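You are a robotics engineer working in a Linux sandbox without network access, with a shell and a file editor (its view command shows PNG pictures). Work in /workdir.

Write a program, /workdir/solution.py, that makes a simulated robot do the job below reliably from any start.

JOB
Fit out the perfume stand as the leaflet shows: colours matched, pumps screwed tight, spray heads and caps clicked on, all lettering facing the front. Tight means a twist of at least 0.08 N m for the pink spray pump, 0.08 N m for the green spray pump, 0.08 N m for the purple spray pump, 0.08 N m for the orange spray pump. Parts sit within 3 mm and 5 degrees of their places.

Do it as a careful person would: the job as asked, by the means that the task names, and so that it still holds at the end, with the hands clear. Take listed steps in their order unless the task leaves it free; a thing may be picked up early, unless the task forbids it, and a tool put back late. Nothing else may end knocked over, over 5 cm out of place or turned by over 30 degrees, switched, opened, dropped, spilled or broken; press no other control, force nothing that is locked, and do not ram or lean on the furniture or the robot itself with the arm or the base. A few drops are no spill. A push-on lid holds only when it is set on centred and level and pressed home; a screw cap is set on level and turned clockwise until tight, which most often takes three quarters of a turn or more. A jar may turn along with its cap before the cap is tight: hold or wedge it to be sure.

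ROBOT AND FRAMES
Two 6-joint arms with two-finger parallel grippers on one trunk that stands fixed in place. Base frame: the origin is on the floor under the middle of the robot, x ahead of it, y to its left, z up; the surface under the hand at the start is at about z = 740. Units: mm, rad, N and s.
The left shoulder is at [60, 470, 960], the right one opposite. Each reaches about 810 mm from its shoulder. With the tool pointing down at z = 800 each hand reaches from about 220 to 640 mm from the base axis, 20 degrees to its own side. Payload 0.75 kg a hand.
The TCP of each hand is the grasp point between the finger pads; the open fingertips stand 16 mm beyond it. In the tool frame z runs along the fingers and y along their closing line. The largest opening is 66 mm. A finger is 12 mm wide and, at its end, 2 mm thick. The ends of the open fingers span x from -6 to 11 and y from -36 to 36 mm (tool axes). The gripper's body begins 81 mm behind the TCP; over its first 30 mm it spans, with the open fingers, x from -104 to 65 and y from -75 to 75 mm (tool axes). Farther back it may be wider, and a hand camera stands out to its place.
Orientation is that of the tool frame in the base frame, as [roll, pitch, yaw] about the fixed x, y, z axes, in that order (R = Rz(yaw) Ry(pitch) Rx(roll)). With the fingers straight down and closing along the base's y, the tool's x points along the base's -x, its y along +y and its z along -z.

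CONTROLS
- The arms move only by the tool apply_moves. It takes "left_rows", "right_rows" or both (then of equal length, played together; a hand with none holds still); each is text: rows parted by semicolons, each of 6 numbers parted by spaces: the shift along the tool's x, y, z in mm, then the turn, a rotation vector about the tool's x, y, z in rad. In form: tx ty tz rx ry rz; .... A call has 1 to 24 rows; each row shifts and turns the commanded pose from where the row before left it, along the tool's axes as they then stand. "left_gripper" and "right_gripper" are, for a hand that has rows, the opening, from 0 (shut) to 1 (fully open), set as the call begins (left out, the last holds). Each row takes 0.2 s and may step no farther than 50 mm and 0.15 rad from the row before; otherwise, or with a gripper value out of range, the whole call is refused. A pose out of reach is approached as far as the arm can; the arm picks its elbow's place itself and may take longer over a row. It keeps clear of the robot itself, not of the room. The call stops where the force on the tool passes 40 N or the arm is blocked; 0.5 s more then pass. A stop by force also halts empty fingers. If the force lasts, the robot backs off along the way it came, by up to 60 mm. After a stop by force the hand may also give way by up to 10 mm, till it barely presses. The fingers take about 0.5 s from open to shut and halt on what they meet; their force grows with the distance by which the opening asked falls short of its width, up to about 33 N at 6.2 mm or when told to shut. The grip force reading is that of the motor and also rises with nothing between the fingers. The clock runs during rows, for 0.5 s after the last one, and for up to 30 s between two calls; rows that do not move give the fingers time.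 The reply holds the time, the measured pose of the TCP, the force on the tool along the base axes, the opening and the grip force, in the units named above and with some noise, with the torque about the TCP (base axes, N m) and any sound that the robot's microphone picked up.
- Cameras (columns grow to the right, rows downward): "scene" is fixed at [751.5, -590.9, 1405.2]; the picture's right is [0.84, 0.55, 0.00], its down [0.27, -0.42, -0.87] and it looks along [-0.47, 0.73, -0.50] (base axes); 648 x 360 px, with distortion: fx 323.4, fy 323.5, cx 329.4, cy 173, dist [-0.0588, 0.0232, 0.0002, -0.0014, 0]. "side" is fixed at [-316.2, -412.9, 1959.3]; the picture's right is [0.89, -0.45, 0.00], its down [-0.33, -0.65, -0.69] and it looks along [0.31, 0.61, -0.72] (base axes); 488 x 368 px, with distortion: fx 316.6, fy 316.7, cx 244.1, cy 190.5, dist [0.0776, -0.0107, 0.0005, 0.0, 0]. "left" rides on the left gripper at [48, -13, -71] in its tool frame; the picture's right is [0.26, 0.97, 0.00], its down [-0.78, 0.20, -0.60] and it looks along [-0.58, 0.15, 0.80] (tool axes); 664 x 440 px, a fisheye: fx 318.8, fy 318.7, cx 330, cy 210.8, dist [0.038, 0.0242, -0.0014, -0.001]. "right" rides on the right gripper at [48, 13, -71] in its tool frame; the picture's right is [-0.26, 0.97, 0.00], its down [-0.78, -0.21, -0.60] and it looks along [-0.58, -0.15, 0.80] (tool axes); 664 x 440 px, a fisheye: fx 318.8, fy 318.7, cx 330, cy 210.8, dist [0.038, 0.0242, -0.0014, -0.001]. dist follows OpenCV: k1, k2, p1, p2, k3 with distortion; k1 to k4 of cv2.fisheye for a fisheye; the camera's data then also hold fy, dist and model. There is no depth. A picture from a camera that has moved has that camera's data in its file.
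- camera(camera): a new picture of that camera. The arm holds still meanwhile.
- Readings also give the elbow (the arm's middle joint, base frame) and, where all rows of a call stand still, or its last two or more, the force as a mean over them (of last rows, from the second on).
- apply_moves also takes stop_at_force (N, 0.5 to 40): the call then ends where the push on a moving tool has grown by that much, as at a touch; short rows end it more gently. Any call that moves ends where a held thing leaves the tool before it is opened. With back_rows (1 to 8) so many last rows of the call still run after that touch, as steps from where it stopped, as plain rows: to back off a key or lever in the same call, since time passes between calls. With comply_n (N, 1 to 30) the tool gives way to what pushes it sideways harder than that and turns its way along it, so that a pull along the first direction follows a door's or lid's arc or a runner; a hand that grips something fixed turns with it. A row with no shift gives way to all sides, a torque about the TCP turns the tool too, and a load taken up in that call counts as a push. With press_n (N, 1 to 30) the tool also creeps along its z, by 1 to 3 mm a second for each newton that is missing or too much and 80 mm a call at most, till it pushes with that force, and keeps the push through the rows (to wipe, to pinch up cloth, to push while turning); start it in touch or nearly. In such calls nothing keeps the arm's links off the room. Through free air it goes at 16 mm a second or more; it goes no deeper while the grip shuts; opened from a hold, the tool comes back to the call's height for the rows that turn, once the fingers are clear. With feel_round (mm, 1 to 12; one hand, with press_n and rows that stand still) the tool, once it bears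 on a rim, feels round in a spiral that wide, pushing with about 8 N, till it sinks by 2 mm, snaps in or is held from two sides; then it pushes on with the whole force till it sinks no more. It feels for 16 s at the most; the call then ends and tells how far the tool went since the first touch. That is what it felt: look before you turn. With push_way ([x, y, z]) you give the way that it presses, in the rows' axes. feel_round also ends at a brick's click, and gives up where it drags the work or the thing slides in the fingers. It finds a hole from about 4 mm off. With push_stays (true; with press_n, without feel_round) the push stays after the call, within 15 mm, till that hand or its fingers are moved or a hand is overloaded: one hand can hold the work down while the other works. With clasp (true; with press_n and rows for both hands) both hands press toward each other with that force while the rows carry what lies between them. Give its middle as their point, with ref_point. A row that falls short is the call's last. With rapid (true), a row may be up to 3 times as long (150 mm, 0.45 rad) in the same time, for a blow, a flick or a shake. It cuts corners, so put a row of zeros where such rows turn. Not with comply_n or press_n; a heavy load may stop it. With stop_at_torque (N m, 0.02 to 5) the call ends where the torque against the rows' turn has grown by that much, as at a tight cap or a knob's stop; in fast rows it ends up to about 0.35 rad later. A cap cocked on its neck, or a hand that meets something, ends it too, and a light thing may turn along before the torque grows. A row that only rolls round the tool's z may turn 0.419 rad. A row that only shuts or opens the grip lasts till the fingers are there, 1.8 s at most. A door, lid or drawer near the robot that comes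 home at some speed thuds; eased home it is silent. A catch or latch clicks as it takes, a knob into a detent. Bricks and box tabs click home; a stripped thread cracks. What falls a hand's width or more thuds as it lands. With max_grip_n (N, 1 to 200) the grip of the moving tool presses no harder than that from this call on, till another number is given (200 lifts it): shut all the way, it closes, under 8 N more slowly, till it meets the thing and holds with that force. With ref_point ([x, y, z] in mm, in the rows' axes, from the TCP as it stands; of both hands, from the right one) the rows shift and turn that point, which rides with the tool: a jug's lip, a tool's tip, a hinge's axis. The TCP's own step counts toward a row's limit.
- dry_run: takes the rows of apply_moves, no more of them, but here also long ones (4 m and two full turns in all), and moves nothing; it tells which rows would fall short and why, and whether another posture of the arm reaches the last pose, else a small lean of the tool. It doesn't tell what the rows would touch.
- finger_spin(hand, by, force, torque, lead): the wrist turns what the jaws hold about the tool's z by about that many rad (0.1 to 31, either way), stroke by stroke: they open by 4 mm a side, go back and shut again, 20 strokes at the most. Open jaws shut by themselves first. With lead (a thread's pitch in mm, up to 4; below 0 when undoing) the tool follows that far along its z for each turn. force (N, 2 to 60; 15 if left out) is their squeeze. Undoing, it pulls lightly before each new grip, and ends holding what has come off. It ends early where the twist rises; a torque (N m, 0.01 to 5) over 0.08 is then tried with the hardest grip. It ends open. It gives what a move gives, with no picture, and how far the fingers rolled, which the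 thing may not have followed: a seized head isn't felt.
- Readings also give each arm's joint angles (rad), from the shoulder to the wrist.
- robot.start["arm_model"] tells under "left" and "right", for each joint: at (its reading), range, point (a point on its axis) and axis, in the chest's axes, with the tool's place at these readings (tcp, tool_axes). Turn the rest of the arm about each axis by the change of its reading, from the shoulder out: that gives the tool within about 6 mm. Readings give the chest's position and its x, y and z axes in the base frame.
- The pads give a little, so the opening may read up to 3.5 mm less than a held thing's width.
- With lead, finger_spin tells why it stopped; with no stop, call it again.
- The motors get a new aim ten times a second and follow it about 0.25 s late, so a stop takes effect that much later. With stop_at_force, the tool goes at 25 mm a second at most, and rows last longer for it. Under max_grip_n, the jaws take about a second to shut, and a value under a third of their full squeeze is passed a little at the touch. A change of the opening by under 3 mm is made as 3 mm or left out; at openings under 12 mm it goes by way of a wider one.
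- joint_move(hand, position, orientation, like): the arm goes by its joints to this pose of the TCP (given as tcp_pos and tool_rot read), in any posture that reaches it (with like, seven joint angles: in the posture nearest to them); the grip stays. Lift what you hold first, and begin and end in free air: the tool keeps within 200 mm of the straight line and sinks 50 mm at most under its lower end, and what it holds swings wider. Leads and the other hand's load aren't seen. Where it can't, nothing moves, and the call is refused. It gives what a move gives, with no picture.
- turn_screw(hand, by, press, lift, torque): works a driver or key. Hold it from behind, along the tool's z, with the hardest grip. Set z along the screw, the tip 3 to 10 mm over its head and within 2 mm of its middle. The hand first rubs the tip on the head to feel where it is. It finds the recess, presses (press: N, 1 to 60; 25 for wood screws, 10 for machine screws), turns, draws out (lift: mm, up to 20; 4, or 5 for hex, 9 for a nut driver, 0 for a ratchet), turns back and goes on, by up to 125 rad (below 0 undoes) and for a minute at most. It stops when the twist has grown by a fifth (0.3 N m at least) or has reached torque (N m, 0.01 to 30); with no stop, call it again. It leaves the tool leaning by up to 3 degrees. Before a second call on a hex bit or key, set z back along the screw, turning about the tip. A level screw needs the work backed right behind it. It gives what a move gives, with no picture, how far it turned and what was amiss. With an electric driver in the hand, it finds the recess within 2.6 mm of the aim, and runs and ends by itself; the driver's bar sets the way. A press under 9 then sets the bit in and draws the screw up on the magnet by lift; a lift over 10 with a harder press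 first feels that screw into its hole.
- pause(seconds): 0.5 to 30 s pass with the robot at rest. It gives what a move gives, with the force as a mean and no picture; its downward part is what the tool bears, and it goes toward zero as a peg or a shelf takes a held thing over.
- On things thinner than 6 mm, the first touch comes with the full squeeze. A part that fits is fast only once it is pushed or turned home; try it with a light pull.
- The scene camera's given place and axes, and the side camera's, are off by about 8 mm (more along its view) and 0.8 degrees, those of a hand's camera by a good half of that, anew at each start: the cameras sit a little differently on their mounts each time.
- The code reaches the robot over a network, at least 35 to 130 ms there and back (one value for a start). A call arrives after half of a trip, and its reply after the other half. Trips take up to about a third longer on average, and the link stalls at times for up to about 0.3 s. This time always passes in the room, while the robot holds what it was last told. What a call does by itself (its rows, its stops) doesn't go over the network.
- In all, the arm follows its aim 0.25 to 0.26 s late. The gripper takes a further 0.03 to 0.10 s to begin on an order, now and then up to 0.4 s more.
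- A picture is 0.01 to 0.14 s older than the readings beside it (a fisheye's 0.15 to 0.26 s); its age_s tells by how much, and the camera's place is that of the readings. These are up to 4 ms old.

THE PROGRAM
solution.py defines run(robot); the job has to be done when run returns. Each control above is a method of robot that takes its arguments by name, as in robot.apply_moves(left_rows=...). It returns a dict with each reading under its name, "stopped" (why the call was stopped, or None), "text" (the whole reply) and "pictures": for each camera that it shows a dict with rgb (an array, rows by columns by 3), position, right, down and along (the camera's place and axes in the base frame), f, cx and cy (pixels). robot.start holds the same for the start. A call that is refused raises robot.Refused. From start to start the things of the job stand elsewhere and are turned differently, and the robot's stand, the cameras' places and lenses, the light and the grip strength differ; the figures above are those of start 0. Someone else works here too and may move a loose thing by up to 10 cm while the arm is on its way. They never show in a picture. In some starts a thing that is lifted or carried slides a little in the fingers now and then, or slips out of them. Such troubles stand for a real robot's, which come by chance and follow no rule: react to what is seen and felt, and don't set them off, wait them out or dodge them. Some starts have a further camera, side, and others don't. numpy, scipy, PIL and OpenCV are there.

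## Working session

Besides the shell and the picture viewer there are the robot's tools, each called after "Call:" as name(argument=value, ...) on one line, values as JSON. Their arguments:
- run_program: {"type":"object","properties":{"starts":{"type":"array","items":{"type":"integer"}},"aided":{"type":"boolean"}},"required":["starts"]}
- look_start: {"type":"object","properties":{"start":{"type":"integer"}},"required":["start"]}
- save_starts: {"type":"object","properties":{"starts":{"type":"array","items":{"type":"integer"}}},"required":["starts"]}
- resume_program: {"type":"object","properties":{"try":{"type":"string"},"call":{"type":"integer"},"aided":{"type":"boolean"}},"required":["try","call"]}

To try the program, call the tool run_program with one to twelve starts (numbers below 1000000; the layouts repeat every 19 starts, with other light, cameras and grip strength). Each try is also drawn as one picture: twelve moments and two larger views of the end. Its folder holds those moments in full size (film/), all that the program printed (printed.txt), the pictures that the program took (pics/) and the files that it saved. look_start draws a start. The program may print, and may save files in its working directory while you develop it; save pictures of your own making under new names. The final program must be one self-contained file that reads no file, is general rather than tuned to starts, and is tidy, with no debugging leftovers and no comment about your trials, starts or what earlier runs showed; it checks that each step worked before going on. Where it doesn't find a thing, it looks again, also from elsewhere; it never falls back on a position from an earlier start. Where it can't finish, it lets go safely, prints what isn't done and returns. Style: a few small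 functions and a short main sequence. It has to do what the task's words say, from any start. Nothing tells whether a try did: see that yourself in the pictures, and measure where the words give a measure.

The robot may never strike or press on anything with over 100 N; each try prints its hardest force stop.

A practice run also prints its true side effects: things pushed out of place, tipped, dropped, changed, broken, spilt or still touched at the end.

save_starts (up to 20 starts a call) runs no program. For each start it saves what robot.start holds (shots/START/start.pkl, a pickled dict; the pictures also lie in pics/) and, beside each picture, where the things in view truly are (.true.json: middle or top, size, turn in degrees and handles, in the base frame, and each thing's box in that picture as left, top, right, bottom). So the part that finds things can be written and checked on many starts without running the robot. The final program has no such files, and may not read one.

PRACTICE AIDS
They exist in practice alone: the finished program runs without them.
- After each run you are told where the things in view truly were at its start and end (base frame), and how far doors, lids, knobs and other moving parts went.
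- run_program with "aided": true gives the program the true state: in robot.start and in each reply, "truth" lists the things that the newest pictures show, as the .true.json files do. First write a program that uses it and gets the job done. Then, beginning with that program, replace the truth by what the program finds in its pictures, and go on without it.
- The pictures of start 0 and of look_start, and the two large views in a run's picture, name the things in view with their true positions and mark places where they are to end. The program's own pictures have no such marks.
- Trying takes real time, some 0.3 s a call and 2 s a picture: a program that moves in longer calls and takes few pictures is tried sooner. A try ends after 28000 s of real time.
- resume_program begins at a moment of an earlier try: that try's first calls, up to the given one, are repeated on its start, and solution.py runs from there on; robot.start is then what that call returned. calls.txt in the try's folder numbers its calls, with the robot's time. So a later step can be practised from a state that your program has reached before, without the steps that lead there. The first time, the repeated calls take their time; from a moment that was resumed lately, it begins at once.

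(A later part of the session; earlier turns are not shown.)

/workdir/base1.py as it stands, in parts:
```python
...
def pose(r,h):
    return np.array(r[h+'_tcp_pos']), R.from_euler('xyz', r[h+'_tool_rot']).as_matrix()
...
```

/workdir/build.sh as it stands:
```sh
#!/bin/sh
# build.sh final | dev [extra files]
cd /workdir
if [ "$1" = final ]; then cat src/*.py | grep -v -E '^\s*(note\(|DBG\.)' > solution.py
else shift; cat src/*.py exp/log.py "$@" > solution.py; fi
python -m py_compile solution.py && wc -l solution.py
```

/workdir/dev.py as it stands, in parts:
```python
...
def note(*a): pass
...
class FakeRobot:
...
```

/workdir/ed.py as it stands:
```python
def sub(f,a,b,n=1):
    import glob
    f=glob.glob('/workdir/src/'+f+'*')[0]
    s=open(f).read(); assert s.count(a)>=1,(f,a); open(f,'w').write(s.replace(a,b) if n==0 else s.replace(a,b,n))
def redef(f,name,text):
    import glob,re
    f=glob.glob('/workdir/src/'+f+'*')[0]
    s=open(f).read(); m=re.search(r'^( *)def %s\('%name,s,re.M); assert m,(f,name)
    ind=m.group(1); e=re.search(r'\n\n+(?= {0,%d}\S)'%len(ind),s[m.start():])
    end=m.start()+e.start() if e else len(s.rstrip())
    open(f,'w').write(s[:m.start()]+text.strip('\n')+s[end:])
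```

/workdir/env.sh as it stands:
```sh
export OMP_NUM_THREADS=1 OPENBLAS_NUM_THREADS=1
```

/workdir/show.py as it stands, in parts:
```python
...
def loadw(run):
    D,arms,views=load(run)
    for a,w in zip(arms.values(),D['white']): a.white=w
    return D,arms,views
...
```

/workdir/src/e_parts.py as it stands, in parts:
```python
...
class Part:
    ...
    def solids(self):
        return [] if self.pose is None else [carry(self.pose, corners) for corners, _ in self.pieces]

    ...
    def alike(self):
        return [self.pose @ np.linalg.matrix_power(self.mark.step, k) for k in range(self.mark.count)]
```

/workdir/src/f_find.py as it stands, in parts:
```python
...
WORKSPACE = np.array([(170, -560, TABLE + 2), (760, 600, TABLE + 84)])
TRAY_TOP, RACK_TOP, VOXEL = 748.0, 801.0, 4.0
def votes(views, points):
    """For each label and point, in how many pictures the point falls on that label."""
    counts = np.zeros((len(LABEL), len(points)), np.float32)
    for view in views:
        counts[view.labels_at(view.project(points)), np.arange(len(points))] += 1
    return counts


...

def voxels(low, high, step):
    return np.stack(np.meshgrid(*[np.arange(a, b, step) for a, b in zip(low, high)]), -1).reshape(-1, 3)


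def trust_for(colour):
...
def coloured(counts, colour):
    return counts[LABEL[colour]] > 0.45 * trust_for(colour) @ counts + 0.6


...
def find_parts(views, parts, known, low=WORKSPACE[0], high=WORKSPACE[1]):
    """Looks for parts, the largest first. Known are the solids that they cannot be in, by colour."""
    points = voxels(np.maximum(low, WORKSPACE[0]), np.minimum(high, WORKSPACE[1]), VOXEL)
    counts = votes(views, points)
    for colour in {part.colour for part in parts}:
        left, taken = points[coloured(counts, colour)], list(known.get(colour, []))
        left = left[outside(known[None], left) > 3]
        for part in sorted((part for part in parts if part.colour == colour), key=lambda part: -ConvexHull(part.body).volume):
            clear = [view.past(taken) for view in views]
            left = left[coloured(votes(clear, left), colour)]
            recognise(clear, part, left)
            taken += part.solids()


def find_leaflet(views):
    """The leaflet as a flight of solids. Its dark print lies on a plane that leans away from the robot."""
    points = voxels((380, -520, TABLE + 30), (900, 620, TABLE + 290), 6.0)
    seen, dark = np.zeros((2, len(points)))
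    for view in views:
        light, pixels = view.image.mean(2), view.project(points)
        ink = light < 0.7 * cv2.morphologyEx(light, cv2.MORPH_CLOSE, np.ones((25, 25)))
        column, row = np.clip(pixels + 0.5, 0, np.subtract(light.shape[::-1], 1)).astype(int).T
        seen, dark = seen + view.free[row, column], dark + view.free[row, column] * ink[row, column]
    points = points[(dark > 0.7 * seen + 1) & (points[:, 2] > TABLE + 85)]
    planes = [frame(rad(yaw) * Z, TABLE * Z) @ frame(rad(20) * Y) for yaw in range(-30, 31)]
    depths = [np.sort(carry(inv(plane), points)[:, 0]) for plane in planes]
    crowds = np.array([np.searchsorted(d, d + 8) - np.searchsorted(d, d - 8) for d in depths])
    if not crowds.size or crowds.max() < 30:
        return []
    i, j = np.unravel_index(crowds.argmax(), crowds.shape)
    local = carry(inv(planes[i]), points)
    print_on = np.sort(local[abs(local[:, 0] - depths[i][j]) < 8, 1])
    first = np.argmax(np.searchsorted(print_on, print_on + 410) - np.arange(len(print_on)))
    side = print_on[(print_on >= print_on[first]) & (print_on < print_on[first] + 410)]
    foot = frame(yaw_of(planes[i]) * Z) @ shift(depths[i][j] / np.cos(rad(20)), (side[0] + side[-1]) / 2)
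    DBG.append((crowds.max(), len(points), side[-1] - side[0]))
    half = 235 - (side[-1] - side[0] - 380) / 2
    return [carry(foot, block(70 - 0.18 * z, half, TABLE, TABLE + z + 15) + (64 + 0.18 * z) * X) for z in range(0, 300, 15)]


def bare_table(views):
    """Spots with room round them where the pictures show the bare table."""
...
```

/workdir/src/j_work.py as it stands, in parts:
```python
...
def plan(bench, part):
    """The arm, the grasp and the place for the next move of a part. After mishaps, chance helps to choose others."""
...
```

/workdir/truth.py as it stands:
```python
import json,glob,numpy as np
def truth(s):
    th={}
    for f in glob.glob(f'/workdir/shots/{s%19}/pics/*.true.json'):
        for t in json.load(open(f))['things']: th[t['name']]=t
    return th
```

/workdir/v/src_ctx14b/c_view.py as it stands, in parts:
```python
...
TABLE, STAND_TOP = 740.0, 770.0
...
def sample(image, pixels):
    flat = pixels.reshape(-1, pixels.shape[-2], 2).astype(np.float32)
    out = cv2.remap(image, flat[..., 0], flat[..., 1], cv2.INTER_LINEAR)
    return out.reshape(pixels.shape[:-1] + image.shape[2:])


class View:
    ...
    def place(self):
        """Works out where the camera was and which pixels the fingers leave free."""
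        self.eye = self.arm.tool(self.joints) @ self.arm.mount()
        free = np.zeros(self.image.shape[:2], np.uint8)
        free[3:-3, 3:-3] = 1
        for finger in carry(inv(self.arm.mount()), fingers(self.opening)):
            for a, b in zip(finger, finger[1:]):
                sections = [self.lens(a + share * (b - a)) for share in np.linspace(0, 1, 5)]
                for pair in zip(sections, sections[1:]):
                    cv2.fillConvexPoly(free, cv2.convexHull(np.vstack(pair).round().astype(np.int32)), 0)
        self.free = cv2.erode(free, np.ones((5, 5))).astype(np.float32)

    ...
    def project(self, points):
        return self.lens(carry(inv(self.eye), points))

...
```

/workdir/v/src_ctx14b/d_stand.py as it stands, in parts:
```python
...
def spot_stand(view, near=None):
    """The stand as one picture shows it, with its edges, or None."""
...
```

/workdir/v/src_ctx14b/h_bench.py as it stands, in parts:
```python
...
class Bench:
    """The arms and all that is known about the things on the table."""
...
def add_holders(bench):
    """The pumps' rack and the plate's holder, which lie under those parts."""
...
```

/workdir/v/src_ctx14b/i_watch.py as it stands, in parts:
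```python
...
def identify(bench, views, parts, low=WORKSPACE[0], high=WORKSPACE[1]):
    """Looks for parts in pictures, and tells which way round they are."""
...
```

```bash
cd /workdir && . ./env.sh && ls -la runs/033_start231 | head -20; cat runs/033_start231/printed.txt | head; tail -3 runs/033_start231/calls.txt | cut -c1-200; grep -h SURVEYED runs/033_*/trace.txt | cut -c1-80; grep -h " END" runs/033_*/trace.txt | cut -c1-80; free -m; cat > t100.py <<'E'
from show import *
import resource,tracemalloc
run=sys.argv[1]
D,arms,views=loadw(run)
views=[v for v in views if v.tag=='survey'][:28]
b=Bench(FakeRobot(D['start']));b.arms=list(arms.values());b.stand=D['stand'];b.views=views
tracemalloc.start()
def m(n,f):
    tracemalloc.reset_peak();t=time.time();r=f();print(n,'peak MB',tracemalloc.get_traced_memory()[1]>>20,'now',tracemalloc.get_traced_memory()[0]>>20,'s',round(time.time()-t,1),flush=True);return r
m('spot',lambda:[spot_stand(v) for v in views[:4]])
b.fixtures+=m('leaflet',lambda:find_leaflet(views))
b.bare=m('bare',lambda:bare_table(views))
m('identify',lambda:identify(b,views,list(b.parts.values())))
add_holders(b);b.floor=TABLE
for p in list(b.parts.values())[:5]+[b.parts['plate','gold']]:
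    m('plan '+p.name,lambda:plan(b,p))
E
timeout 400 python t100.py 033_start230
```

```text
total 1572
drwxr-xr-x   4 agent agent    4096 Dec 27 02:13 .
drwxr-xr-x 180 agent agent    4096 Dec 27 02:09 ..
-rw-r--r--   1 agent agent    1175 Jan  1  1970 calls.txt
drwxr-xr-x   2 agent agent    4096 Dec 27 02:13 film
-rw-r--r--   1 agent agent 1480891 Jan  1  1970 film.png
drwxr-xr-x   2 agent agent    4096 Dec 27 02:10 pics
-rw-r--r--   1 agent agent       0 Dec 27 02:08 printed.txt
-rw-r--r--   1 agent agent  104461 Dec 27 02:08 solution.py
58 107.5 s camera
59 110.0 s apply_moves
60 110.2 s camera
c59 t104 v28 SURVEYED 26 cpu 52.08
c59 t102 v28 SURVEYED 28 cpu 55.31
c59 t107 v28 SURVEYED 42 cpu 58.79
c59 t105 v28 SURVEYED 31 cpu 56.91
c59 t107 v28 SURVEYED 41 cpu 56.75
c59 t104 v28 SURVEYED 42 cpu 55.92
c55 t96 v26 SURVEYED 38 cpu 53.32
c60 t105 v28 SURVEYED 28 cpu 57.59
c59 t108 v28 SURVEYED 31 cpu 55.41
c60 t105 v28 SURVEYED 37 cpu 56.07
c55 t94 v26 SURVEYED 38 cpu 53.04
c837 t1331 v155 END cpu 103.83 ()
c817 t1290 v173 END cpu 123.65 ()
c1038 t1703 v218 END cpu 143.15 ()
c751 t1215 v155 END cpu 121.03 ()
c762 t1315 v152 END cpu 127.37 ()
c949 t1442 v191 END cpu 115.05 ()
c841 t1313 v170 END cpu 131.06 ()
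c965 t1422 v196 END cpu 117.05 ()
c713 t1126 v143 END cpu 101.33 ()
c813 t1215 v168 END cpu 111.46 ()
c791 t1260 v151 END cpu 125.88 ()
               total        used        free      shared  buff/cache   available
Mem:            3984         383        3184          13         667        3601
Swap:              0           0           0
spot peak MB 7 now 0 s 1.1
leaflet peak MB 108 now 0 s 1.4
bare peak MB 16 now 7 s 2.2
identify peak MB 159 now 8 s 45.8
plan pink bottle peak MB 20 now 8 s 3.9
plan green bottle peak MB 17 now 8 s 0.2
plan purple bottle peak MB 17 now 8 s 0.1
plan orange bottle peak MB 17 now 8 s 0.1
plan pink pump peak MB 24 now 8 s 0.6
plan gold plate peak MB 17 now 8 s 0.0
```

```bash
cd /workdir && . ./env.sh && grep -n "voxels(" src/*.py; timeout 100 python - <<'E'
from ed import *
redef('f_','voxels','''def voxels(low, high, step):
    """The points of a grid that fills a box, in batches."""
    return np.array_split(np.stack(np.meshgrid(*[np.arange(a, b, step) for a, b in zip(low, high)]), -1).reshape(-1, 3), 20)
''')
sub('f_',"""    points = voxels(np.maximum(low, WORKSPACE[0]), np.minimum(high, WORKSPACE[1]), VOXEL)
    counts = votes(views, points)
    for colour in {part.colour for part in parts}:
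        left, taken = points[coloured(counts, colour)], list(known.get(colour, []))
""","""    heaps = {part.colour: [] for part in parts}
    for points in voxels(np.maximum(low, WORKSPACE[0]), np.minimum(high, WORKSPACE[1]), VOXEL):
        counts = votes(views, points)
        for colour, heap in heaps.items():
            heap.append(points[coloured(counts, colour)])
    for colour, heap in heaps.items():
        left, taken = np.vstack(heap), list(known.get(colour, []))
""")
sub('f_',"""def find_leaflet(views):
    \"\"\"The leaflet as a flight of solids. Its dark print lies on a plane that leans away from the robot.\"\"\"
    points = voxels((380, -520, TABLE + 30), (900, 620, TABLE + 290), 6.0)
    seen, dark = np.zeros((2, len(points)))
    for view in views:
        light, pixels = view.image.mean(2), view.project(points)
        ink = light < 0.7 * cv2.morphologyEx(light, cv2.MORPH_CLOSE, np.ones((25, 25)))
        column, row = np.clip(pixels + 0.5, 0, np.subtract(light.shape[::-1], 1)).astype(int).T
        seen, dark = seen + view.free[row, column], dark + view.free[row, column] * ink[row, column]
    points = points[(dark > 0.7 * seen + 1) & (points[:, 2] > TABLE + 85)]
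""","""def inked(views, batches):
    \"\"\"Those points that fall on dark print in most of the pictures that show them.\"\"\"
    lights = (view.image.mean(2) for view in views)
    inks = [light < 0.7 * cv2.morphologyEx(light, cv2.MORPH_CLOSE, np.ones((25, 25))) for light in lights]
    for points in batches:
        score = 0
        for view, ink in zip(views, inks):
            column, row = np.clip(view.project(points) + 0.5, 0, np.subtract(ink.shape[::-1], 1)).astype(int).T
            score += view.free[row, column] * (ink[row, column] - 0.7)
        yield points[score > 1.01]


def find_leaflet(views):
    \"\"\"The leaflet as a flight of solids. Its dark print lies on a plane that leans away from the robot.\"\"\"
    points = np.vstack(list(inked(views, voxels((380, -520, TABLE + 90), (900, 620, TABLE + 290), 6.0))))
""")
E
cat >> t100.py <<'E'
print(abs(b.fixtures[1]-D['fixtures'][1]).max(), [round(abs(p.pose-D['views'][28]['poses'][p.name][0])[:3,3].max(),1) for p in b.parts.values()], [p.evidence for p in list(b.parts.values())[:4]])
print('rss',resource.getrusage(0).ru_maxrss>>10)
E
timeout 400 python t100.py 033_start230
```

```text
src/f_find.py:29:def voxels(low, high, step):
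src/f_find.py:218:    points = voxels(np.maximum(low, WORKSPACE[0]), np.minimum(high, WORKSPACE[1]), VOXEL)
src/f_find.py:232:    points = voxels((380, -520, TABLE + 30), (900, 620, TABLE + 290), 6.0)
spot peak MB 7 now 0 s 1.2
leaflet peak MB 25 now 0 s 1.1
bare peak MB 16 now 7 s 2.4
identify peak MB 93 now 8 s 50.4
plan pink bottle peak MB 20 now 8 s 3.6
plan green bottle peak MB 17 now 8 s 0.2
plan purple bottle peak MB 17 now 8 s 0.1
plan orange bottle peak MB 17 now 8 s 0.1
plan pink pump peak MB 24 now 8 s 0.6
plan gold plate peak MB 17 now 8 s 0.0
0.0 [np.float64(0.0), np.float64(0.2), np.float64(0.1), np.float64(0.1), np.float64(0.1), np.float64(0.2), np.float64(0.0), np.float64(0.2), np.float64(0.2), np.float64(0.0), np.float64(0.1), np.float64(0.0), np.float64(0.1), np.float64(0.1), np.float64(0.2), np.float64(0.1), np.float64(0.3)] [array([ 4.94, -0.  ,  0.  , -1.04]), array([ 0.48, -2.34, -0.12,  0.  ]), array([ 9.86, -3.92,  0.  , -0.38]), array([ 9.52,  0.  ,  0.  , -2.77])]
rss 883
```

```bash
cd /workdir && grep -n "\.free\b" src/*.py | cut -c1-190; sed -n 100,170p src/c_*.py
```

```text
src/c_view.py:44:        self.free = cv2.erode(free, np.ones((5, 5))).astype(np.float32)
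src/c_view.py:60:        view.free = self.paint(self.free.copy(), solids, 0, 3)
src/c_view.py:82:        column, row = np.moveaxis(np.clip(pixels + 0.5, 0, np.subtract(self.free.shape[::-1], 1)).astype(int), -1, 0)
src/c_view.py:83:        return np.where(self.free[row, column] > 0, self.labels['all'][row, column], LABEL['hidden'])
src/c_view.py:88:        return sample(self.image, pixels), sample(self.free, pixels) > 0.99
src/c_view.py:126:        self.free = sample(view.free if free is None else free, np.stack([pixels, self.found], 1)).min(1) > 0.99
src/c_view.py:127:        self.weights = np.clip((peaks[np.arange(len(best)), best] - 0.04) / 0.12, 0, 1) * self.free
src/c_view.py:137:    return sum(marks.free.sum() for marks in edges)
src/d_stand.py:64:    if holes.hits().sum() > max(70, 0.6 * holes.free.sum()) and rim.hits().sum() > max(30, 0.5 * rim.free.sum()):
src/d_stand.py:74:    tool, everywhere = view.arm.tool(view.joints), np.ones_like(view.free)
src/f_find.py:242:            score += view.free[row, column] * (ink[row, column] - 0.7)
src/i_watch.py:161:    note('stand', pose[:3, 3] - bench.stand[:3, 3], np.degrees(turn_of(pose @ inv(bench.stand))), share_found(edges), sum(e.free.sum() for e in edges))
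src/i_watch.py:190:    note('stack', stack[-1].name, (change @ stack[0].pose - stack[0].pose)[:3, 3], share_found(edges), share_found(top), sum(e.free.sum() for e in top))
        slope = np.array([residuals((x + 1e-4 * e) * sigma) - miss for e in np.eye(len(x))]) / 1e-4
        change = np.zeros(len(x))
        for _ in range(4):
            weighted = slope / (1 + ((miss + change @ slope) / scale) ** 2)
            normal = weighted @ slope.T + np.eye(len(x))
            change = -np.linalg.solve(normal, weighted @ miss + x)
        x = x + change
    return x * sigma, inv(normal) * np.outer(sigma, sigma)


class Edges:
    """Where a picture shows the edges on which given points of a model should lie."""

    def __init__(self, view, pose, points, tangents, strength, reach, free=None):
        pixels = view.project(carry(pose, points))
        along = unit(view.project(carry(pose, points + 0.05 * tangents)) - pixels)
        self.view, self.points, self.normals = view, points, along[:, ::-1] * [-1, 1]
        offsets = np.arange(-reach - 2.5, reach + 2.6, 0.5)
        lines = pixels[:, None] + offsets[:, None] * self.normals[:, None]
        profile = sum(sample(view.image, lines + side * along[:, None]) for side in (-1.2, 0, 1.2)) / 3
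        power, offsets = strength(profile), offsets[4:-4]
        peaks = np.where((power[:, 1:-1] >= power[:, 2:]) & (power[:, 1:-1] >= power[:, :-2]), power[:, 1:-1], 0)
        best = np.argmax(peaks * np.exp(-0.8 * (offsets[1:-1] / reach) ** 2), 1)
        a, b, c = (power[np.arange(len(best)), best + i] for i in range(3))
        self.offsets = offsets[best + 1] + 0.25 * np.clip((a - c) / (a - 2 * b + c - 1e-9), -1, 1)
        self.found = pixels + self.offsets[:, None] * self.normals
        self.free = sample(view.free if free is None else free, np.stack([pixels, self.found], 1)).min(1) > 0.99
        self.weights = np.clip((peaks[np.arange(len(best)), best] - 0.04) / 0.12, 0, 1) * self.free

    def misses(self, in_camera, zoom=None):
        return ((self.view.lens(carry(in_camera, self.points), zoom) - self.found) * self.normals).sum(1) * self.weights

    def hits(self):
        return (abs(self.offsets) < 1) & (self.weights > 0.4)


def in_sight(edges):
    return sum(marks.free.sum() for marks in edges)


def share_found(edges, least=1):
    """Of the model's points that are in sight, the share that lies on edges."""
    return sum(marks.hits().sum() for marks in edges) / max(in_sight(edges), least)


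def contrast(profile):
    """The step in brightness and in hue across each place of the profiles, relative to the brightness there."""
    inner, outer = profile[:, 2:-6], profile[:, 6:-2]
    step = (outer - inner) / ((outer + inner).mean(2, keepdims=True) / 2 + 15)
    return step.mean(2), norm(step - step.mean(2, keepdims=True), axis=2)


def any_edge(profile):
    bright, hue = contrast(profile)
    return np.hypot(0.7 * bright, 2 * hue)


def fit(match, pose, sigma, reaches, axes=None):
    """Moves a model onto its edges. Sigma holds the leeway: turns, then shifts, along the axes of a given pose."""
    axes = shift(*pose[:3, 3]) if axes is None else axes

    def moved(x):
        return axes @ frame(x[:3], x[3:]) @ inv(axes) @ pose

    x, sigma = np.zeros(6), np.array(sigma, float)
    for reach in reaches:
        edges = match(moved(x), reach)
        x, spread = least_squares(lambda x: np.concatenate([e.misses(inv(e.view.eye) @ moved(x)) for e in edges]),
                                  sigma, max(reach / 5, 0.5), 1, x)
    return moved(x), match(moved(x), 2), np.sqrt(np.diag(spread))
```

```bash
cd /workdir && . ./env.sh && timeout 100 python - <<'E'
from ed import *
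sub('c_',"free[3:-3, 3:-3] = 1","free[3:-3, 3:-3] = 255")
sub('c_',"cv2.erode(free, np.ones((5, 5))).astype(np.float32)","cv2.erode(free, np.ones((5, 5)))")
sub('c_',"sample(self.free, pixels) > 0.99","sample(self.free, pixels) > 252")
sub('c_',".min(1) > 0.99",".min(1) > 252")
sub('d_',"np.ones_like(view.free)","np.full_like(view.free, 255)")
sub('f_',"score += view.free[row, column] * (ink[row, column] - 0.7)","score += (view.free[row, column] > 0) * (ink[row, column] - 0.7)")
E
grep -n "free" src/*.py | grep -v "note(" | cut -c1-150 | grep -v "free is\|free\.\(grip\|line\)\|park(free)" | head -40
timeout 400 python t100.py 033_start230 | tail -12 | cut -c1-250; grep -n "free\|labels" sim.py | head
```

```text
src/b_arm.py:16:    """No free path was found, and nothing has moved."""
src/c_view.py:35:        """Works out where the camera was and which pixels the fingers leave free."""
src/c_view.py:37:        free = np.zeros(self.image.shape[:2], np.uint8)
src/c_view.py:38:        free[3:-3, 3:-3] = 255
src/c_view.py:43:                    cv2.fillConvexPoly(free, cv2.convexHull(np.vstack(pair).round().astype(np.int32)), 0)
src/c_view.py:44:        self.free = cv2.erode(free, np.ones((5, 5)))
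src/c_view.py:60:        view.free = self.paint(self.free.copy(), solids, 0, 3)
src/c_view.py:82:        column, row = np.moveaxis(np.clip(pixels + 0.5, 0, np.subtract(self.free.shape[::-1], 1)).astype(int), -1, 0)
src/c_view.py:83:        return np.where(self.free[row, column] > 0, self.labels['all'][row, column], LABEL['hidden'])
src/c_view.py:86:        """The picture and its free pixels at a grid of points."""
src/c_view.py:88:        return sample(self.image, pixels), sample(self.free, pixels) > 252
src/c_view.py:113:    def __init__(self, view, pose, points, tangents, strength, reach, free=None):
src/c_view.py:127:        self.weights = np.clip((peaks[np.arange(len(best)), best] - 0.04) / 0.12, 0, 1) * self.free
src/c_view.py:137:    return sum(marks.free.sum() for marks in edges)
src/d_stand.py:38:    image, free = view.from_above(level_grid(xs, ys, STAND_TOP))
src/d_stand.py:39:    free = free.astype(np.float32)
src/d_stand.py:41:    dark = (cv2.GaussianBlur(light * free, (0, 0), 6) / (cv2.GaussianBlur(free, (0, 0), 6) + 1e-3) - light)
src/d_stand.py:43:    grey = np.median(warm[free > 0]) - 0.08 - warm if free.any() else warm
src/d_stand.py:51:        score = sum(cv2.matchTemplate(np.clip(seen, -top_value, top_value) * free, wanted.astype(np.float32), cv2.TM_CCORR)
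src/d_stand.py:64:    if holes.hits().sum() > max(70, 0.6 * holes.free.sum()) and rim.hits().sum() > max(30, 0.5 * rim.free.sum()):
src/d_stand.py:74:    tool, everywhere = view.arm.tool(view.joints), np.full_like(view.free, 255)
src/e_parts.py:91:    colours = np.vstack([image[free] for image, free in (view.from_above(grid) for view in views)])
src/f_find.py:120:        image, free = view.from_above(carry(pose, np.add.outer(slides, (59 * end, 61 * end))[..., None] * X + 22 * Z))
src/f_find.py:121:        steps += free.all(1) * np.maximum((image[:, 0] - image[:, 1]) @ [1, 1, -2], 0)
src/f_find.py:242:            score += (view.free[row, column] > 0) * (ink[row, column] - 0.7)
src/g_plan.py:79:    raise NoWay('the %s hand finds no free way' % arm.side)
src/g_plan.py:103:    free = (room.gap(room.narrow, tools, tips) > 0.5) & (body > -2) & ((tools[:, 2, :3] @ tips.T).min(1) + tools[:, 2, 3] > level)
src/g_plan.py:113:        row[usable] = np.where(free & (margins > 0.03).all(1), cost + 2 * strain, np.inf)
src/j_work.py:279:    free = giver if 0.5 < taker.opening < 4.5 else taker
spot peak MB 7 now 0 s 1.2
leaflet peak MB 25 now 0 s 1.0
bare peak MB 16 now 7 s 2.5
identify peak MB 49 now 8 s 51.8
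plan pink bottle peak MB 20 now 8 s 4.0
plan green bottle peak MB 17 now 8 s 0.2
plan purple bottle peak MB 17 now 8 s 0.1
plan orange bottle peak MB 17 now 8 s 0.1
plan pink pump peak MB 24 now 8 s 0.6
plan gold plate peak MB 17 now 8 s 0.0
0.0 [np.float64(0.0), np.float64(0.2), np.float64(0.1), np.float64(0.1), np.float64(0.1), np.float64(0.2), np.float64(0.0), np.float64(0.2), np.float64(0.2), np.float64(0.0), np.float64(0.1), np.float64(0.0), np.float64(0.1), np.float64(0.1), np.floa
rss 675
```

```bash
cd /workdir && . ./env.sh && cat > exp/turn.py <<'E'
LIMIT = 560
_survey2 = survey
def survey(bench):
    _survey2(bench)
    for colour, k in (('pink', 1), ('green', 2)):
        p = bench.parts['bottle', colour]
        if p.pose is not None and p.pose[2, 2] > 0.9:
            p.pose, p.evidence = p.alike()[k], np.array([50., 0, 0, 0])
            note('CORRUPT', p.name, k)
_next = next_part
def next_part(bench):
    p = _next(bench)
    return p if p is None or p.kind == 'bottle' or p.pose is not None and p.pose[2, 2] < 0.5 else None
E
./build.sh dev exp/turn.py
```

```text
2038 solution.py
```

Call:
run_program(starts=[231,228,249,237,258,265], aided=true)

```text
start 231: the program ran to its end; ended at 494 s after 278 calls; force stops 0; side effects: none; picture: runs/034_start231/film.png
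truly, at the start (base frame, mm): tester stand middle [323.0, -9.0, 755.0], turned -113.0 degrees; pink perfume bottle middle [481.0, 287.0, 775.0], turned 153.0 degrees; green perfume bottle middle [269.0, 273.0, 783.0], turned 46.0 degrees; purple perfume bottle middle [394.0, 189.0, 783.0], turned -95.0 degrees; orange perfume bottle middle [248.0, 102.0, 756.0], turned -22.0 degrees; name plate middle [235.0, 231.0, 760.0], turned -86.0 degrees; pink spray pump middle [390.0, -238.0, 791.0], turned -90.0 degrees; pink spray head middle [249.0, -346.0, 755.0], turned -115.0 degrees; pink perfume cap middle [315.0, -283.0, 767.0], turned -90.0 degrees; green spray pump middle [390.0, -328.0, 791.0], turned -90.0 degrees; green spray head middle [250.0, -193.0, 755.0], turned -90.0 degrees; green perfume cap middle [315.0, -238.0, 767.0], turned -90.0 degrees; purple spray pump middle [390.0, -193.0, 791.0], turned -90.0 degrees; purple spray head middle [250.0, -283.0, 755.0], turned -90.0 degrees; purple perfume cap middle [315.0, -328.0, 767.0], turned -90.0 degrees; orange spray pump middle [390.0, -283.0, 791.0], turned -90.0 degrees
truly, at the end (base frame, mm): tester stand middle [323.0, -9.0, 755.0], turned -113.0 degrees; pink perfume bottle middle [367.0, 65.0, 785.0], turned -113.0 degrees; green perfume bottle middle [345.0, 13.0, 785.0], turned -113.0 degrees; purple perfume bottle middle [322.0, -39.0, 785.0], turned -113.0 degrees; orange perfume bottle middle [299.0, -93.0, 785.0], turned -113.0 degrees; name plate middle [235.0, 231.0, 760.0], turned -86.0 degrees; pink spray pump middle [390.0, -238.0, 791.0], turned -90.0 degrees; pink spray head middle [249.0, -346.0, 755.0], turned -115.0 degrees; pink perfume cap middle [315.0, -283.0, 767.0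], turned -90.0 degrees; green spray pump middle [390.0, -328.0, 791.0], turned -90.0 degrees; green spray head middle [250.0, -193.0, 755.0], turned -90.0 degrees; green perfume cap middle [315.0, -238.0, 767.0], turned -90.0 degrees; purple spray pump middle [390.0, -193.0, 791.0], turned -90.0 degrees; purple spray head middle [250.0, -283.0, 755.0], turned -90.0 degrees; purple perfume cap middle [315.0, -328.0, 767.0], turned -90.0 degrees; orange spray pump middle [390.0, -283.0, 791.0], turned -90.0 degrees
the left arm was stopped in row 9 (left hand): the held thing left the tool; the commanded pose is now the measured one
Not done: pink pump, green pump, purple pump, orange pump, pink head, green head, purple head, orange head, pink cap, green cap, purple cap, orange cap, gold plate

start 228: the program ran to its end; ended at 428 s after 246 calls; force stops 0; side effects: none; picture: runs/034_start228/film.png
truly, at the start (base frame, mm): tester stand middle [395.0, 93.0, 755.0], turned 110.0 degrees; pink perfume bottle middle [543.0, 400.0, 775.0], turned -121.0 degrees; green perfume bottle middle [356.0, 369.0, 783.0], turned -77.0 degrees; purple perfume bottle middle [480.0, 330.0, 783.0], turned 9.0 degrees; orange perfume bottle middle [368.0, 310.0, 783.0], turned -134.0 degrees; name plate middle [315.0, 358.0, 760.0], turned -91.0 degrees; pink spray pump middle [490.0, -138.0, 791.0], turned -90.0 degrees; pink spray head middle [350.0, -228.0, 755.0], turned -90.0 degrees; pink perfume cap middle [415.0, -183.0, 767.0], turned -90.0 degrees; green spray pump middle [490.0, -228.0, 791.0], turned -90.0 degrees; green spray head middle [350.0, -93.0, 755.0], turned -90.0 degrees; green perfume cap middle [415.0, -138.0, 767.0],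 turned -90.0 degrees; purple spray pump middle [490.0, -93.0, 791.0], turned -90.0 degrees; purple spray head middle [350.0, -182.0, 755.0], turned -90.0 degrees; purple perfume cap middle [415.0, -228.0, 767.0], turned -90.0 degrees; orange spray pump middle [490.0, -183.0, 791.0], turned -90.0 degrees
truly, at the end (base frame, mm): tester stand middle [395.0, 93.0, 755.0], turned 110.0 degrees; pink perfume bottle middle [413.0, 9.0, 785.0], turned 110.0 degrees; green perfume bottle middle [394.0, 63.0, 785.0], turned 110.0 degrees; purple perfume bottle middle [375.0, 116.0, 785.0], turned 109.0 degrees; orange perfume bottle middle [356.0, 169.0, 785.0], turned 109.0 degrees; name plate middle [315.0, 358.0, 760.0], turned -91.0 degrees; pink spray pump middle [490.0, -138.0, 791.0], turned -90.0 degrees; pink spray head middle [350.0, -228.0, 755.0], turned -90.0 degrees; pink perfume cap middle [415.0, -183.0, 767.0], turned -90.0 degrees; green spray pump middle [490.0, -228.0, 791.0], turned -90.0 degrees; green spray head middle [350.0, -93.0, 755.0], turned -90.0 degrees; green perfume cap middle [415.0, -138.0, 767.0], turned -90.0 degrees; purple spray pump middle [490.0, -93.0, 791.0], turned -90.0 degrees; purple spray head middle [350.0, -182.0, 755.0], turned -90.0 degrees; purple perfume cap middle [415.0, -228.0, 767.0], turned -90.0 degrees; orange spray pump middle [490.0, -183.0, 791.0], turned -90.0 degrees
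Not done: pink pump, green pump, purple pump, orange pump, pink head, green head, purple head, orange head, pink cap, green cap, purple cap, orange cap, gold plate

start 249: the program ran to its end; ended at 409 s after 234 calls; force stops 0; side effects: none; picture: runs/034_start249/film.png
truly, at the start (base frame, mm): tester stand middle [498.0, 53.0, 755.0], turned 85.0 degrees; pink perfume bottle middle [642.0, 319.0, 775.0], turned -38.0 degrees; green perfume bottle middle [379.0, 408.0, 756.0], turned 121.0 degrees; purple perfume bottle middle [544.0, 229.0, 783.0], turned -68.0 degrees; orange perfume bottle middle [447.0, 219.0, 783.0], turned -4.0 degrees; name plate middle [361.0, 269.0, 760.0], turned -89.0 degrees; pink spray pump middle [540.0, -187.0, 791.0], turned -90.0 degrees; pink spray head middle [400.0, -277.0, 755.0], turned -90.0 degrees; pink perfume cap middle [465.0, -232.0, 767.0], turned -90.0 degrees; green spray pump middle [540.0, -277.0, 791.0], turned -90.0 degrees; green spray head middle [400.0, -142.0, 755.0], turned -90.0 degrees; green perfume cap middle [465.0, -187.0, 767.0], turned -90.0 degrees; purple spray pump middle [540.0, -142.0, 791.0], turned -90.0 degrees; purple spray head middle [400.0, -232.0, 755.0], turned -90.0 degrees; purple perfume cap middle [481.0, -294.0, 761.0], turned 149.0 degrees; orange spray pump middle [540.0, -232.0, 791.0], turned -90.0 degrees
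truly, at the end (base frame, mm): tester stand middle [498.0, 53.0, 755.0], turned 85.0 degrees; pink perfume bottle middle [479.0, -32.0, 785.0], turned 86.0 degrees; green perfume bottle middle [485.0, 25.0, 785.0], turned 85.0 degrees; purple perfume bottle middle [490.0, 81.0, 785.0], turned 85.0 degrees; orange perfume bottle middle [495.0, 138.0, 785.0], turned 85.0 degrees; name plate middle [361.0, 269.0, 760.0], turned -89.0 degrees; pink spray pump middle [540.0, -187.0, 791.0], turned -90.0 degrees; pink spray head middle [400.0, -277.0, 755.0], turned -90.0 degrees; pink perfume cap middle [465.0, -232.0, 767.0], turned -90.0 degrees; green spray pump middle [540.0, -277.0, 791.0], turned -90.0 degrees; green spray head middle [400.0, -142.0, 755.0], turned -90.0 degrees; green perfume cap middle [465.0, -187.0, 767.0], turned -90.0 degrees; purple spray pump middle [540.0, -142.0, 791.0], turned -90.0 degrees; purple spray head middle [400.0, -232.0, 755.0], turned -90.0 degrees; purple perfume cap middle [481.0, -294.0, 761.0], turned 149.0 degrees; orange spray pump middle [540.0, -232.0, 791.0], turned -90.0 degrees
Not done: pink pump, green pump, purple pump, orange pump, pink head, green head, purple head, orange head, pink cap, green cap, purple cap, orange cap, gold plate

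start 237: the program ran to its end; ended at 563 s after 322 calls; force stops 0; side effects: pf neroli is still touched; picture: runs/034_start237/film.png
truly, at the start (base frame, mm): tester stand middle [475.0, 56.0, 755.0], turned -98.0 degrees; pink perfume bottle middle [639.0, 304.0, 775.0], turned 159.0 degrees; green perfume bottle middle [422.0, 346.0, 783.0], turned 11.0 degrees; purple perfume bottle middle [602.0, 219.0, 756.0], turned 49.0 degrees; orange perfume bottle middle [429.0, 279.0, 783.0], turned -107.0 degrees; name plate middle [366.0, 326.0, 760.0], turned -100.0 degrees; pink spray pump middle [483.0, -172.0, 761.0], turned -142.0 degrees; pink spray head middle [394.0, -261.0, 755.0], turned -160.0 degrees; pink perfume cap middle [444.0, -214.0, 767.0], turned -92.0 degrees; green spray pump middle [518.0, -261.0, 791.0], turned -92.0 degrees; green spray head middle [382.0, -122.0, 755.0], turned -92.0 degrees; green perfume cap middle [446.0, -169.0, 767.0], turned -92.0 degrees; purple spray pump middle [522.0, -126.0, 791.0], turned -92.0 degrees; purple spray head middle [379.0, -212.0, 755.0], turned -92.0 degrees; purple perfume cap middle [443.0, -259.0, 767.0], turned -92.0 degrees; orange spray pump middle [519.0, -216.0, 791.0], turned -92.0 degrees
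truly, at the end (base frame, mm): tester stand middle [475.0, 56.0, 755.0], turned -98.0 degrees; pink perfume bottle middle [499.0, 138.0, 785.0], turned -98.0 degrees; green perfume bottle middle [490.0, 83.0, 785.0], turned -98.0 degrees; purple perfume bottle middle [481.0, 26.0, 785.0], turned -98.0 degrees; orange perfume bottle middle [466.0, 2.0, 884.0], turned -98.0 degrees; name plate middle [366.0, 326.0, 760.0], turned -100.0 degrees; pink spray pump middle [277.0, -18.0, 753.0], turned -11.0 degrees; pink spray head middle [394.0, -261.0, 755.0], turned -160.0 degrees; pink perfume cap middle [444.0, -214.0, 767.0], turned -92.0 degrees; green spray pump middle [518.0, -261.0, 791.0], turned -92.0 degrees; green spray head middle [382.0, -122.0, 755.0], turned -92.0 degrees; green perfume cap middle [446.0, -169.0, 767.0], turned -92.0 degrees; purple spray pump middle [522.0, -126.0, 791.0], turned -92.0 degrees; purple spray head middle [379.0, -212.0, 755.0], turned -92.0 degrees; purple perfume cap middle [443.0, -259.0, 767.0], turned -92.0 degrees; orange spray pump middle [519.0, -216.0, 791.0], turned -92.0 degrees
the purple bottle is not where it was

start 258: the program ran to its end; ended at 539 s after 332 calls; force stops 0; side effects: none; picture: runs/034_start258/film.png
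truly, at the start (base frame, mm): tester stand middle [452.0, 92.0, 755.0], turned 102.0 degrees; pink perfume bottle middle [643.0, 391.0, 775.0], turned 45.0 degrees; green perfume bottle middle [376.0, 419.0, 783.0], turned -176.0 degrees; purple perfume bottle middle [491.0, 254.0, 756.0], turned -153.0 degrees; orange perfume bottle middle [383.0, 301.0, 783.0], turned -142.0 degrees; name plate middle [313.0, 327.0, 760.0], turned -74.0 degrees; pink spray pump middle [474.0, -141.0, 791.0], turned -91.0 degrees; pink spray head middle [333.0, -229.0, 755.0], turned -91.0 degrees; pink perfume cap middle [398.0, -185.0, 767.0], turned -91.0 degrees; green spray pump middle [473.0, -231.0, 791.0], turned -91.0 degrees; green spray head middle [335.0, -94.0, 755.0], turned -91.0 degrees; green perfume cap middle [399.0, -140.0, 767.0], turned -91.0 degrees; purple spray pump middle [447.0, -92.0, 763.0], turned -113.0 degrees; purple spray head middle [333.0, -184.0, 755.0], turned -91.0 degrees; purple perfume cap middle [398.0, -230.0, 767.0], turned -91.0 degrees; orange spray pump middle [473.0, -186.0, 791.0], turned -91.0 degrees
truly, at the end (base frame, mm): tester stand middle [452.0, 92.0, 755.0], turned 102.0 degrees; pink perfume bottle middle [460.0, 6.0, 785.0], turned 102.0 degrees; green perfume bottle middle [448.0, 62.0, 785.0], turned 102.0 degrees; purple perfume bottle middle [436.0, 118.0, 785.0], turned 102.0 degrees; orange perfume bottle middle [424.0, 174.0, 785.0], turned 103.0 degrees; name plate middle [313.0, 327.0, 760.0], turned -74.0 degrees; pink spray pump middle [474.0, -141.0, 791.0], turned -91.0 degrees; pink spray head middle [333.0, -229.0, 755.0], turned -91.0 degrees; pink perfume cap middle [398.0, -185.0, 767.0],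 turned -91.0 degrees; green spray pump middle [473.0, -231.0, 791.0], turned -91.0 degrees; green spray head middle [335.0, -94.0, 755.0], turned -91.0 degrees; green perfume cap middle [399.0, -140.0, 767.0], turned -91.0 degrees; purple spray pump middle [536.0, 393.0, 753.0], turned 160.0 degrees; purple spray head middle [333.0, -184.0, 755.0], turned -91.0 degrees; purple perfume cap middle [398.0, -230.0, 767.0], turned -91.0 degrees; orange spray pump middle [473.0, -186.0, 791.0], turned -91.0 degrees
Not done: pink pump, green pump, purple pump, orange pump, pink head, green head, purple head, orange head, pink cap, green cap, purple cap, orange cap, gold plate

start 265: the program ran to its end; ended at 425 s after 243 calls; force stops 0; side effects: none; picture: runs/034_start265/film.png
truly, at the start (base frame, mm): tester stand middle [344.0, -81.0, 755.0], turned 159.0 degrees; pink perfume bottle middle [472.0, 82.0, 775.0], turned 165.0 degrees; green perfume bottle middle [327.0, 84.0, 756.0], turned 82.0 degrees; purple perfume bottle middle [510.0, 283.0, 756.0], turned -69.0 degrees; orange perfume bottle middle [336.0, 240.0, 783.0], turned 128.0 degrees; name plate middle [263.0, 215.0, 760.0], turned -95.0 degrees; pink spray pump middle [432.0, -278.0, 791.0], turned -89.0 degrees; pink spray head middle [294.0, -371.0, 755.0], turned -89.0 degrees; pink perfume cap middle [358.0, -325.0, 767.0], turned -89.0 degrees; green spray pump middle [434.0, -368.0, 791.0], turned -89.0 degrees; green spray head middle [283.0, -228.0, 755.0], turned -137.0 degrees; green perfume cap middle [357.0, -280.0, 767.0], turned -89.0 degrees; purple spray pump middle [432.0, -233.0, 791.0], turned -89.0 degrees; purple spray head middle [293.0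, -326.0, 755.0], turned -89.0 degrees; purple perfume cap middle [359.0, -370.0, 767.0], turned -89.0 degrees; orange spray pump middle [433.0, -323.0, 791.0], turned -89.0 degrees
truly, at the end (base frame, mm): tester stand middle [344.0, -81.0, 755.0], turned 159.0 degrees; pink perfume bottle middle [421.0, -121.0, 785.0], turned 159.0 degrees; green perfume bottle middle [367.0, -101.0, 785.0], turned 159.0 degrees; purple perfume bottle middle [314.0, -81.0, 785.0], turned 160.0 degrees; orange perfume bottle middle [261.0, -61.0, 785.0], turned 160.0 degrees; name plate middle [263.0, 215.0, 760.0], turned -95.0 degrees; pink spray pump middle [432.0, -278.0, 791.0], turned -89.0 degrees; pink spray head middle [294.0, -371.0, 755.0], turned -89.0 degrees; pink perfume cap middle [358.0, -325.0, 767.0], turned -89.0 degrees; green spray pump middle [434.0, -368.0, 791.0], turned -89.0 degrees; green spray head middle [283.0, -228.0, 755.0], turned -137.0 degrees; green perfume cap middle [391.0, -266.0, 767.0], turned -96.0 degrees; purple spray pump middle [432.0, -233.0, 791.0], turned -89.0 degrees; purple spray head middle [293.0, -326.0, 755.0], turned -89.0 degrees; purple perfume cap middle [359.0, -370.0, 767.0], turned -89.0 degrees; orange spray pump middle [433.0, -323.0, 791.0], turned -89.0 degrees
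Not done: pink pump, green pump, purple pump, orange pump, pink head, green head, purple head, orange head, pink cap, green cap, purple cap, orange cap, gold plate
```

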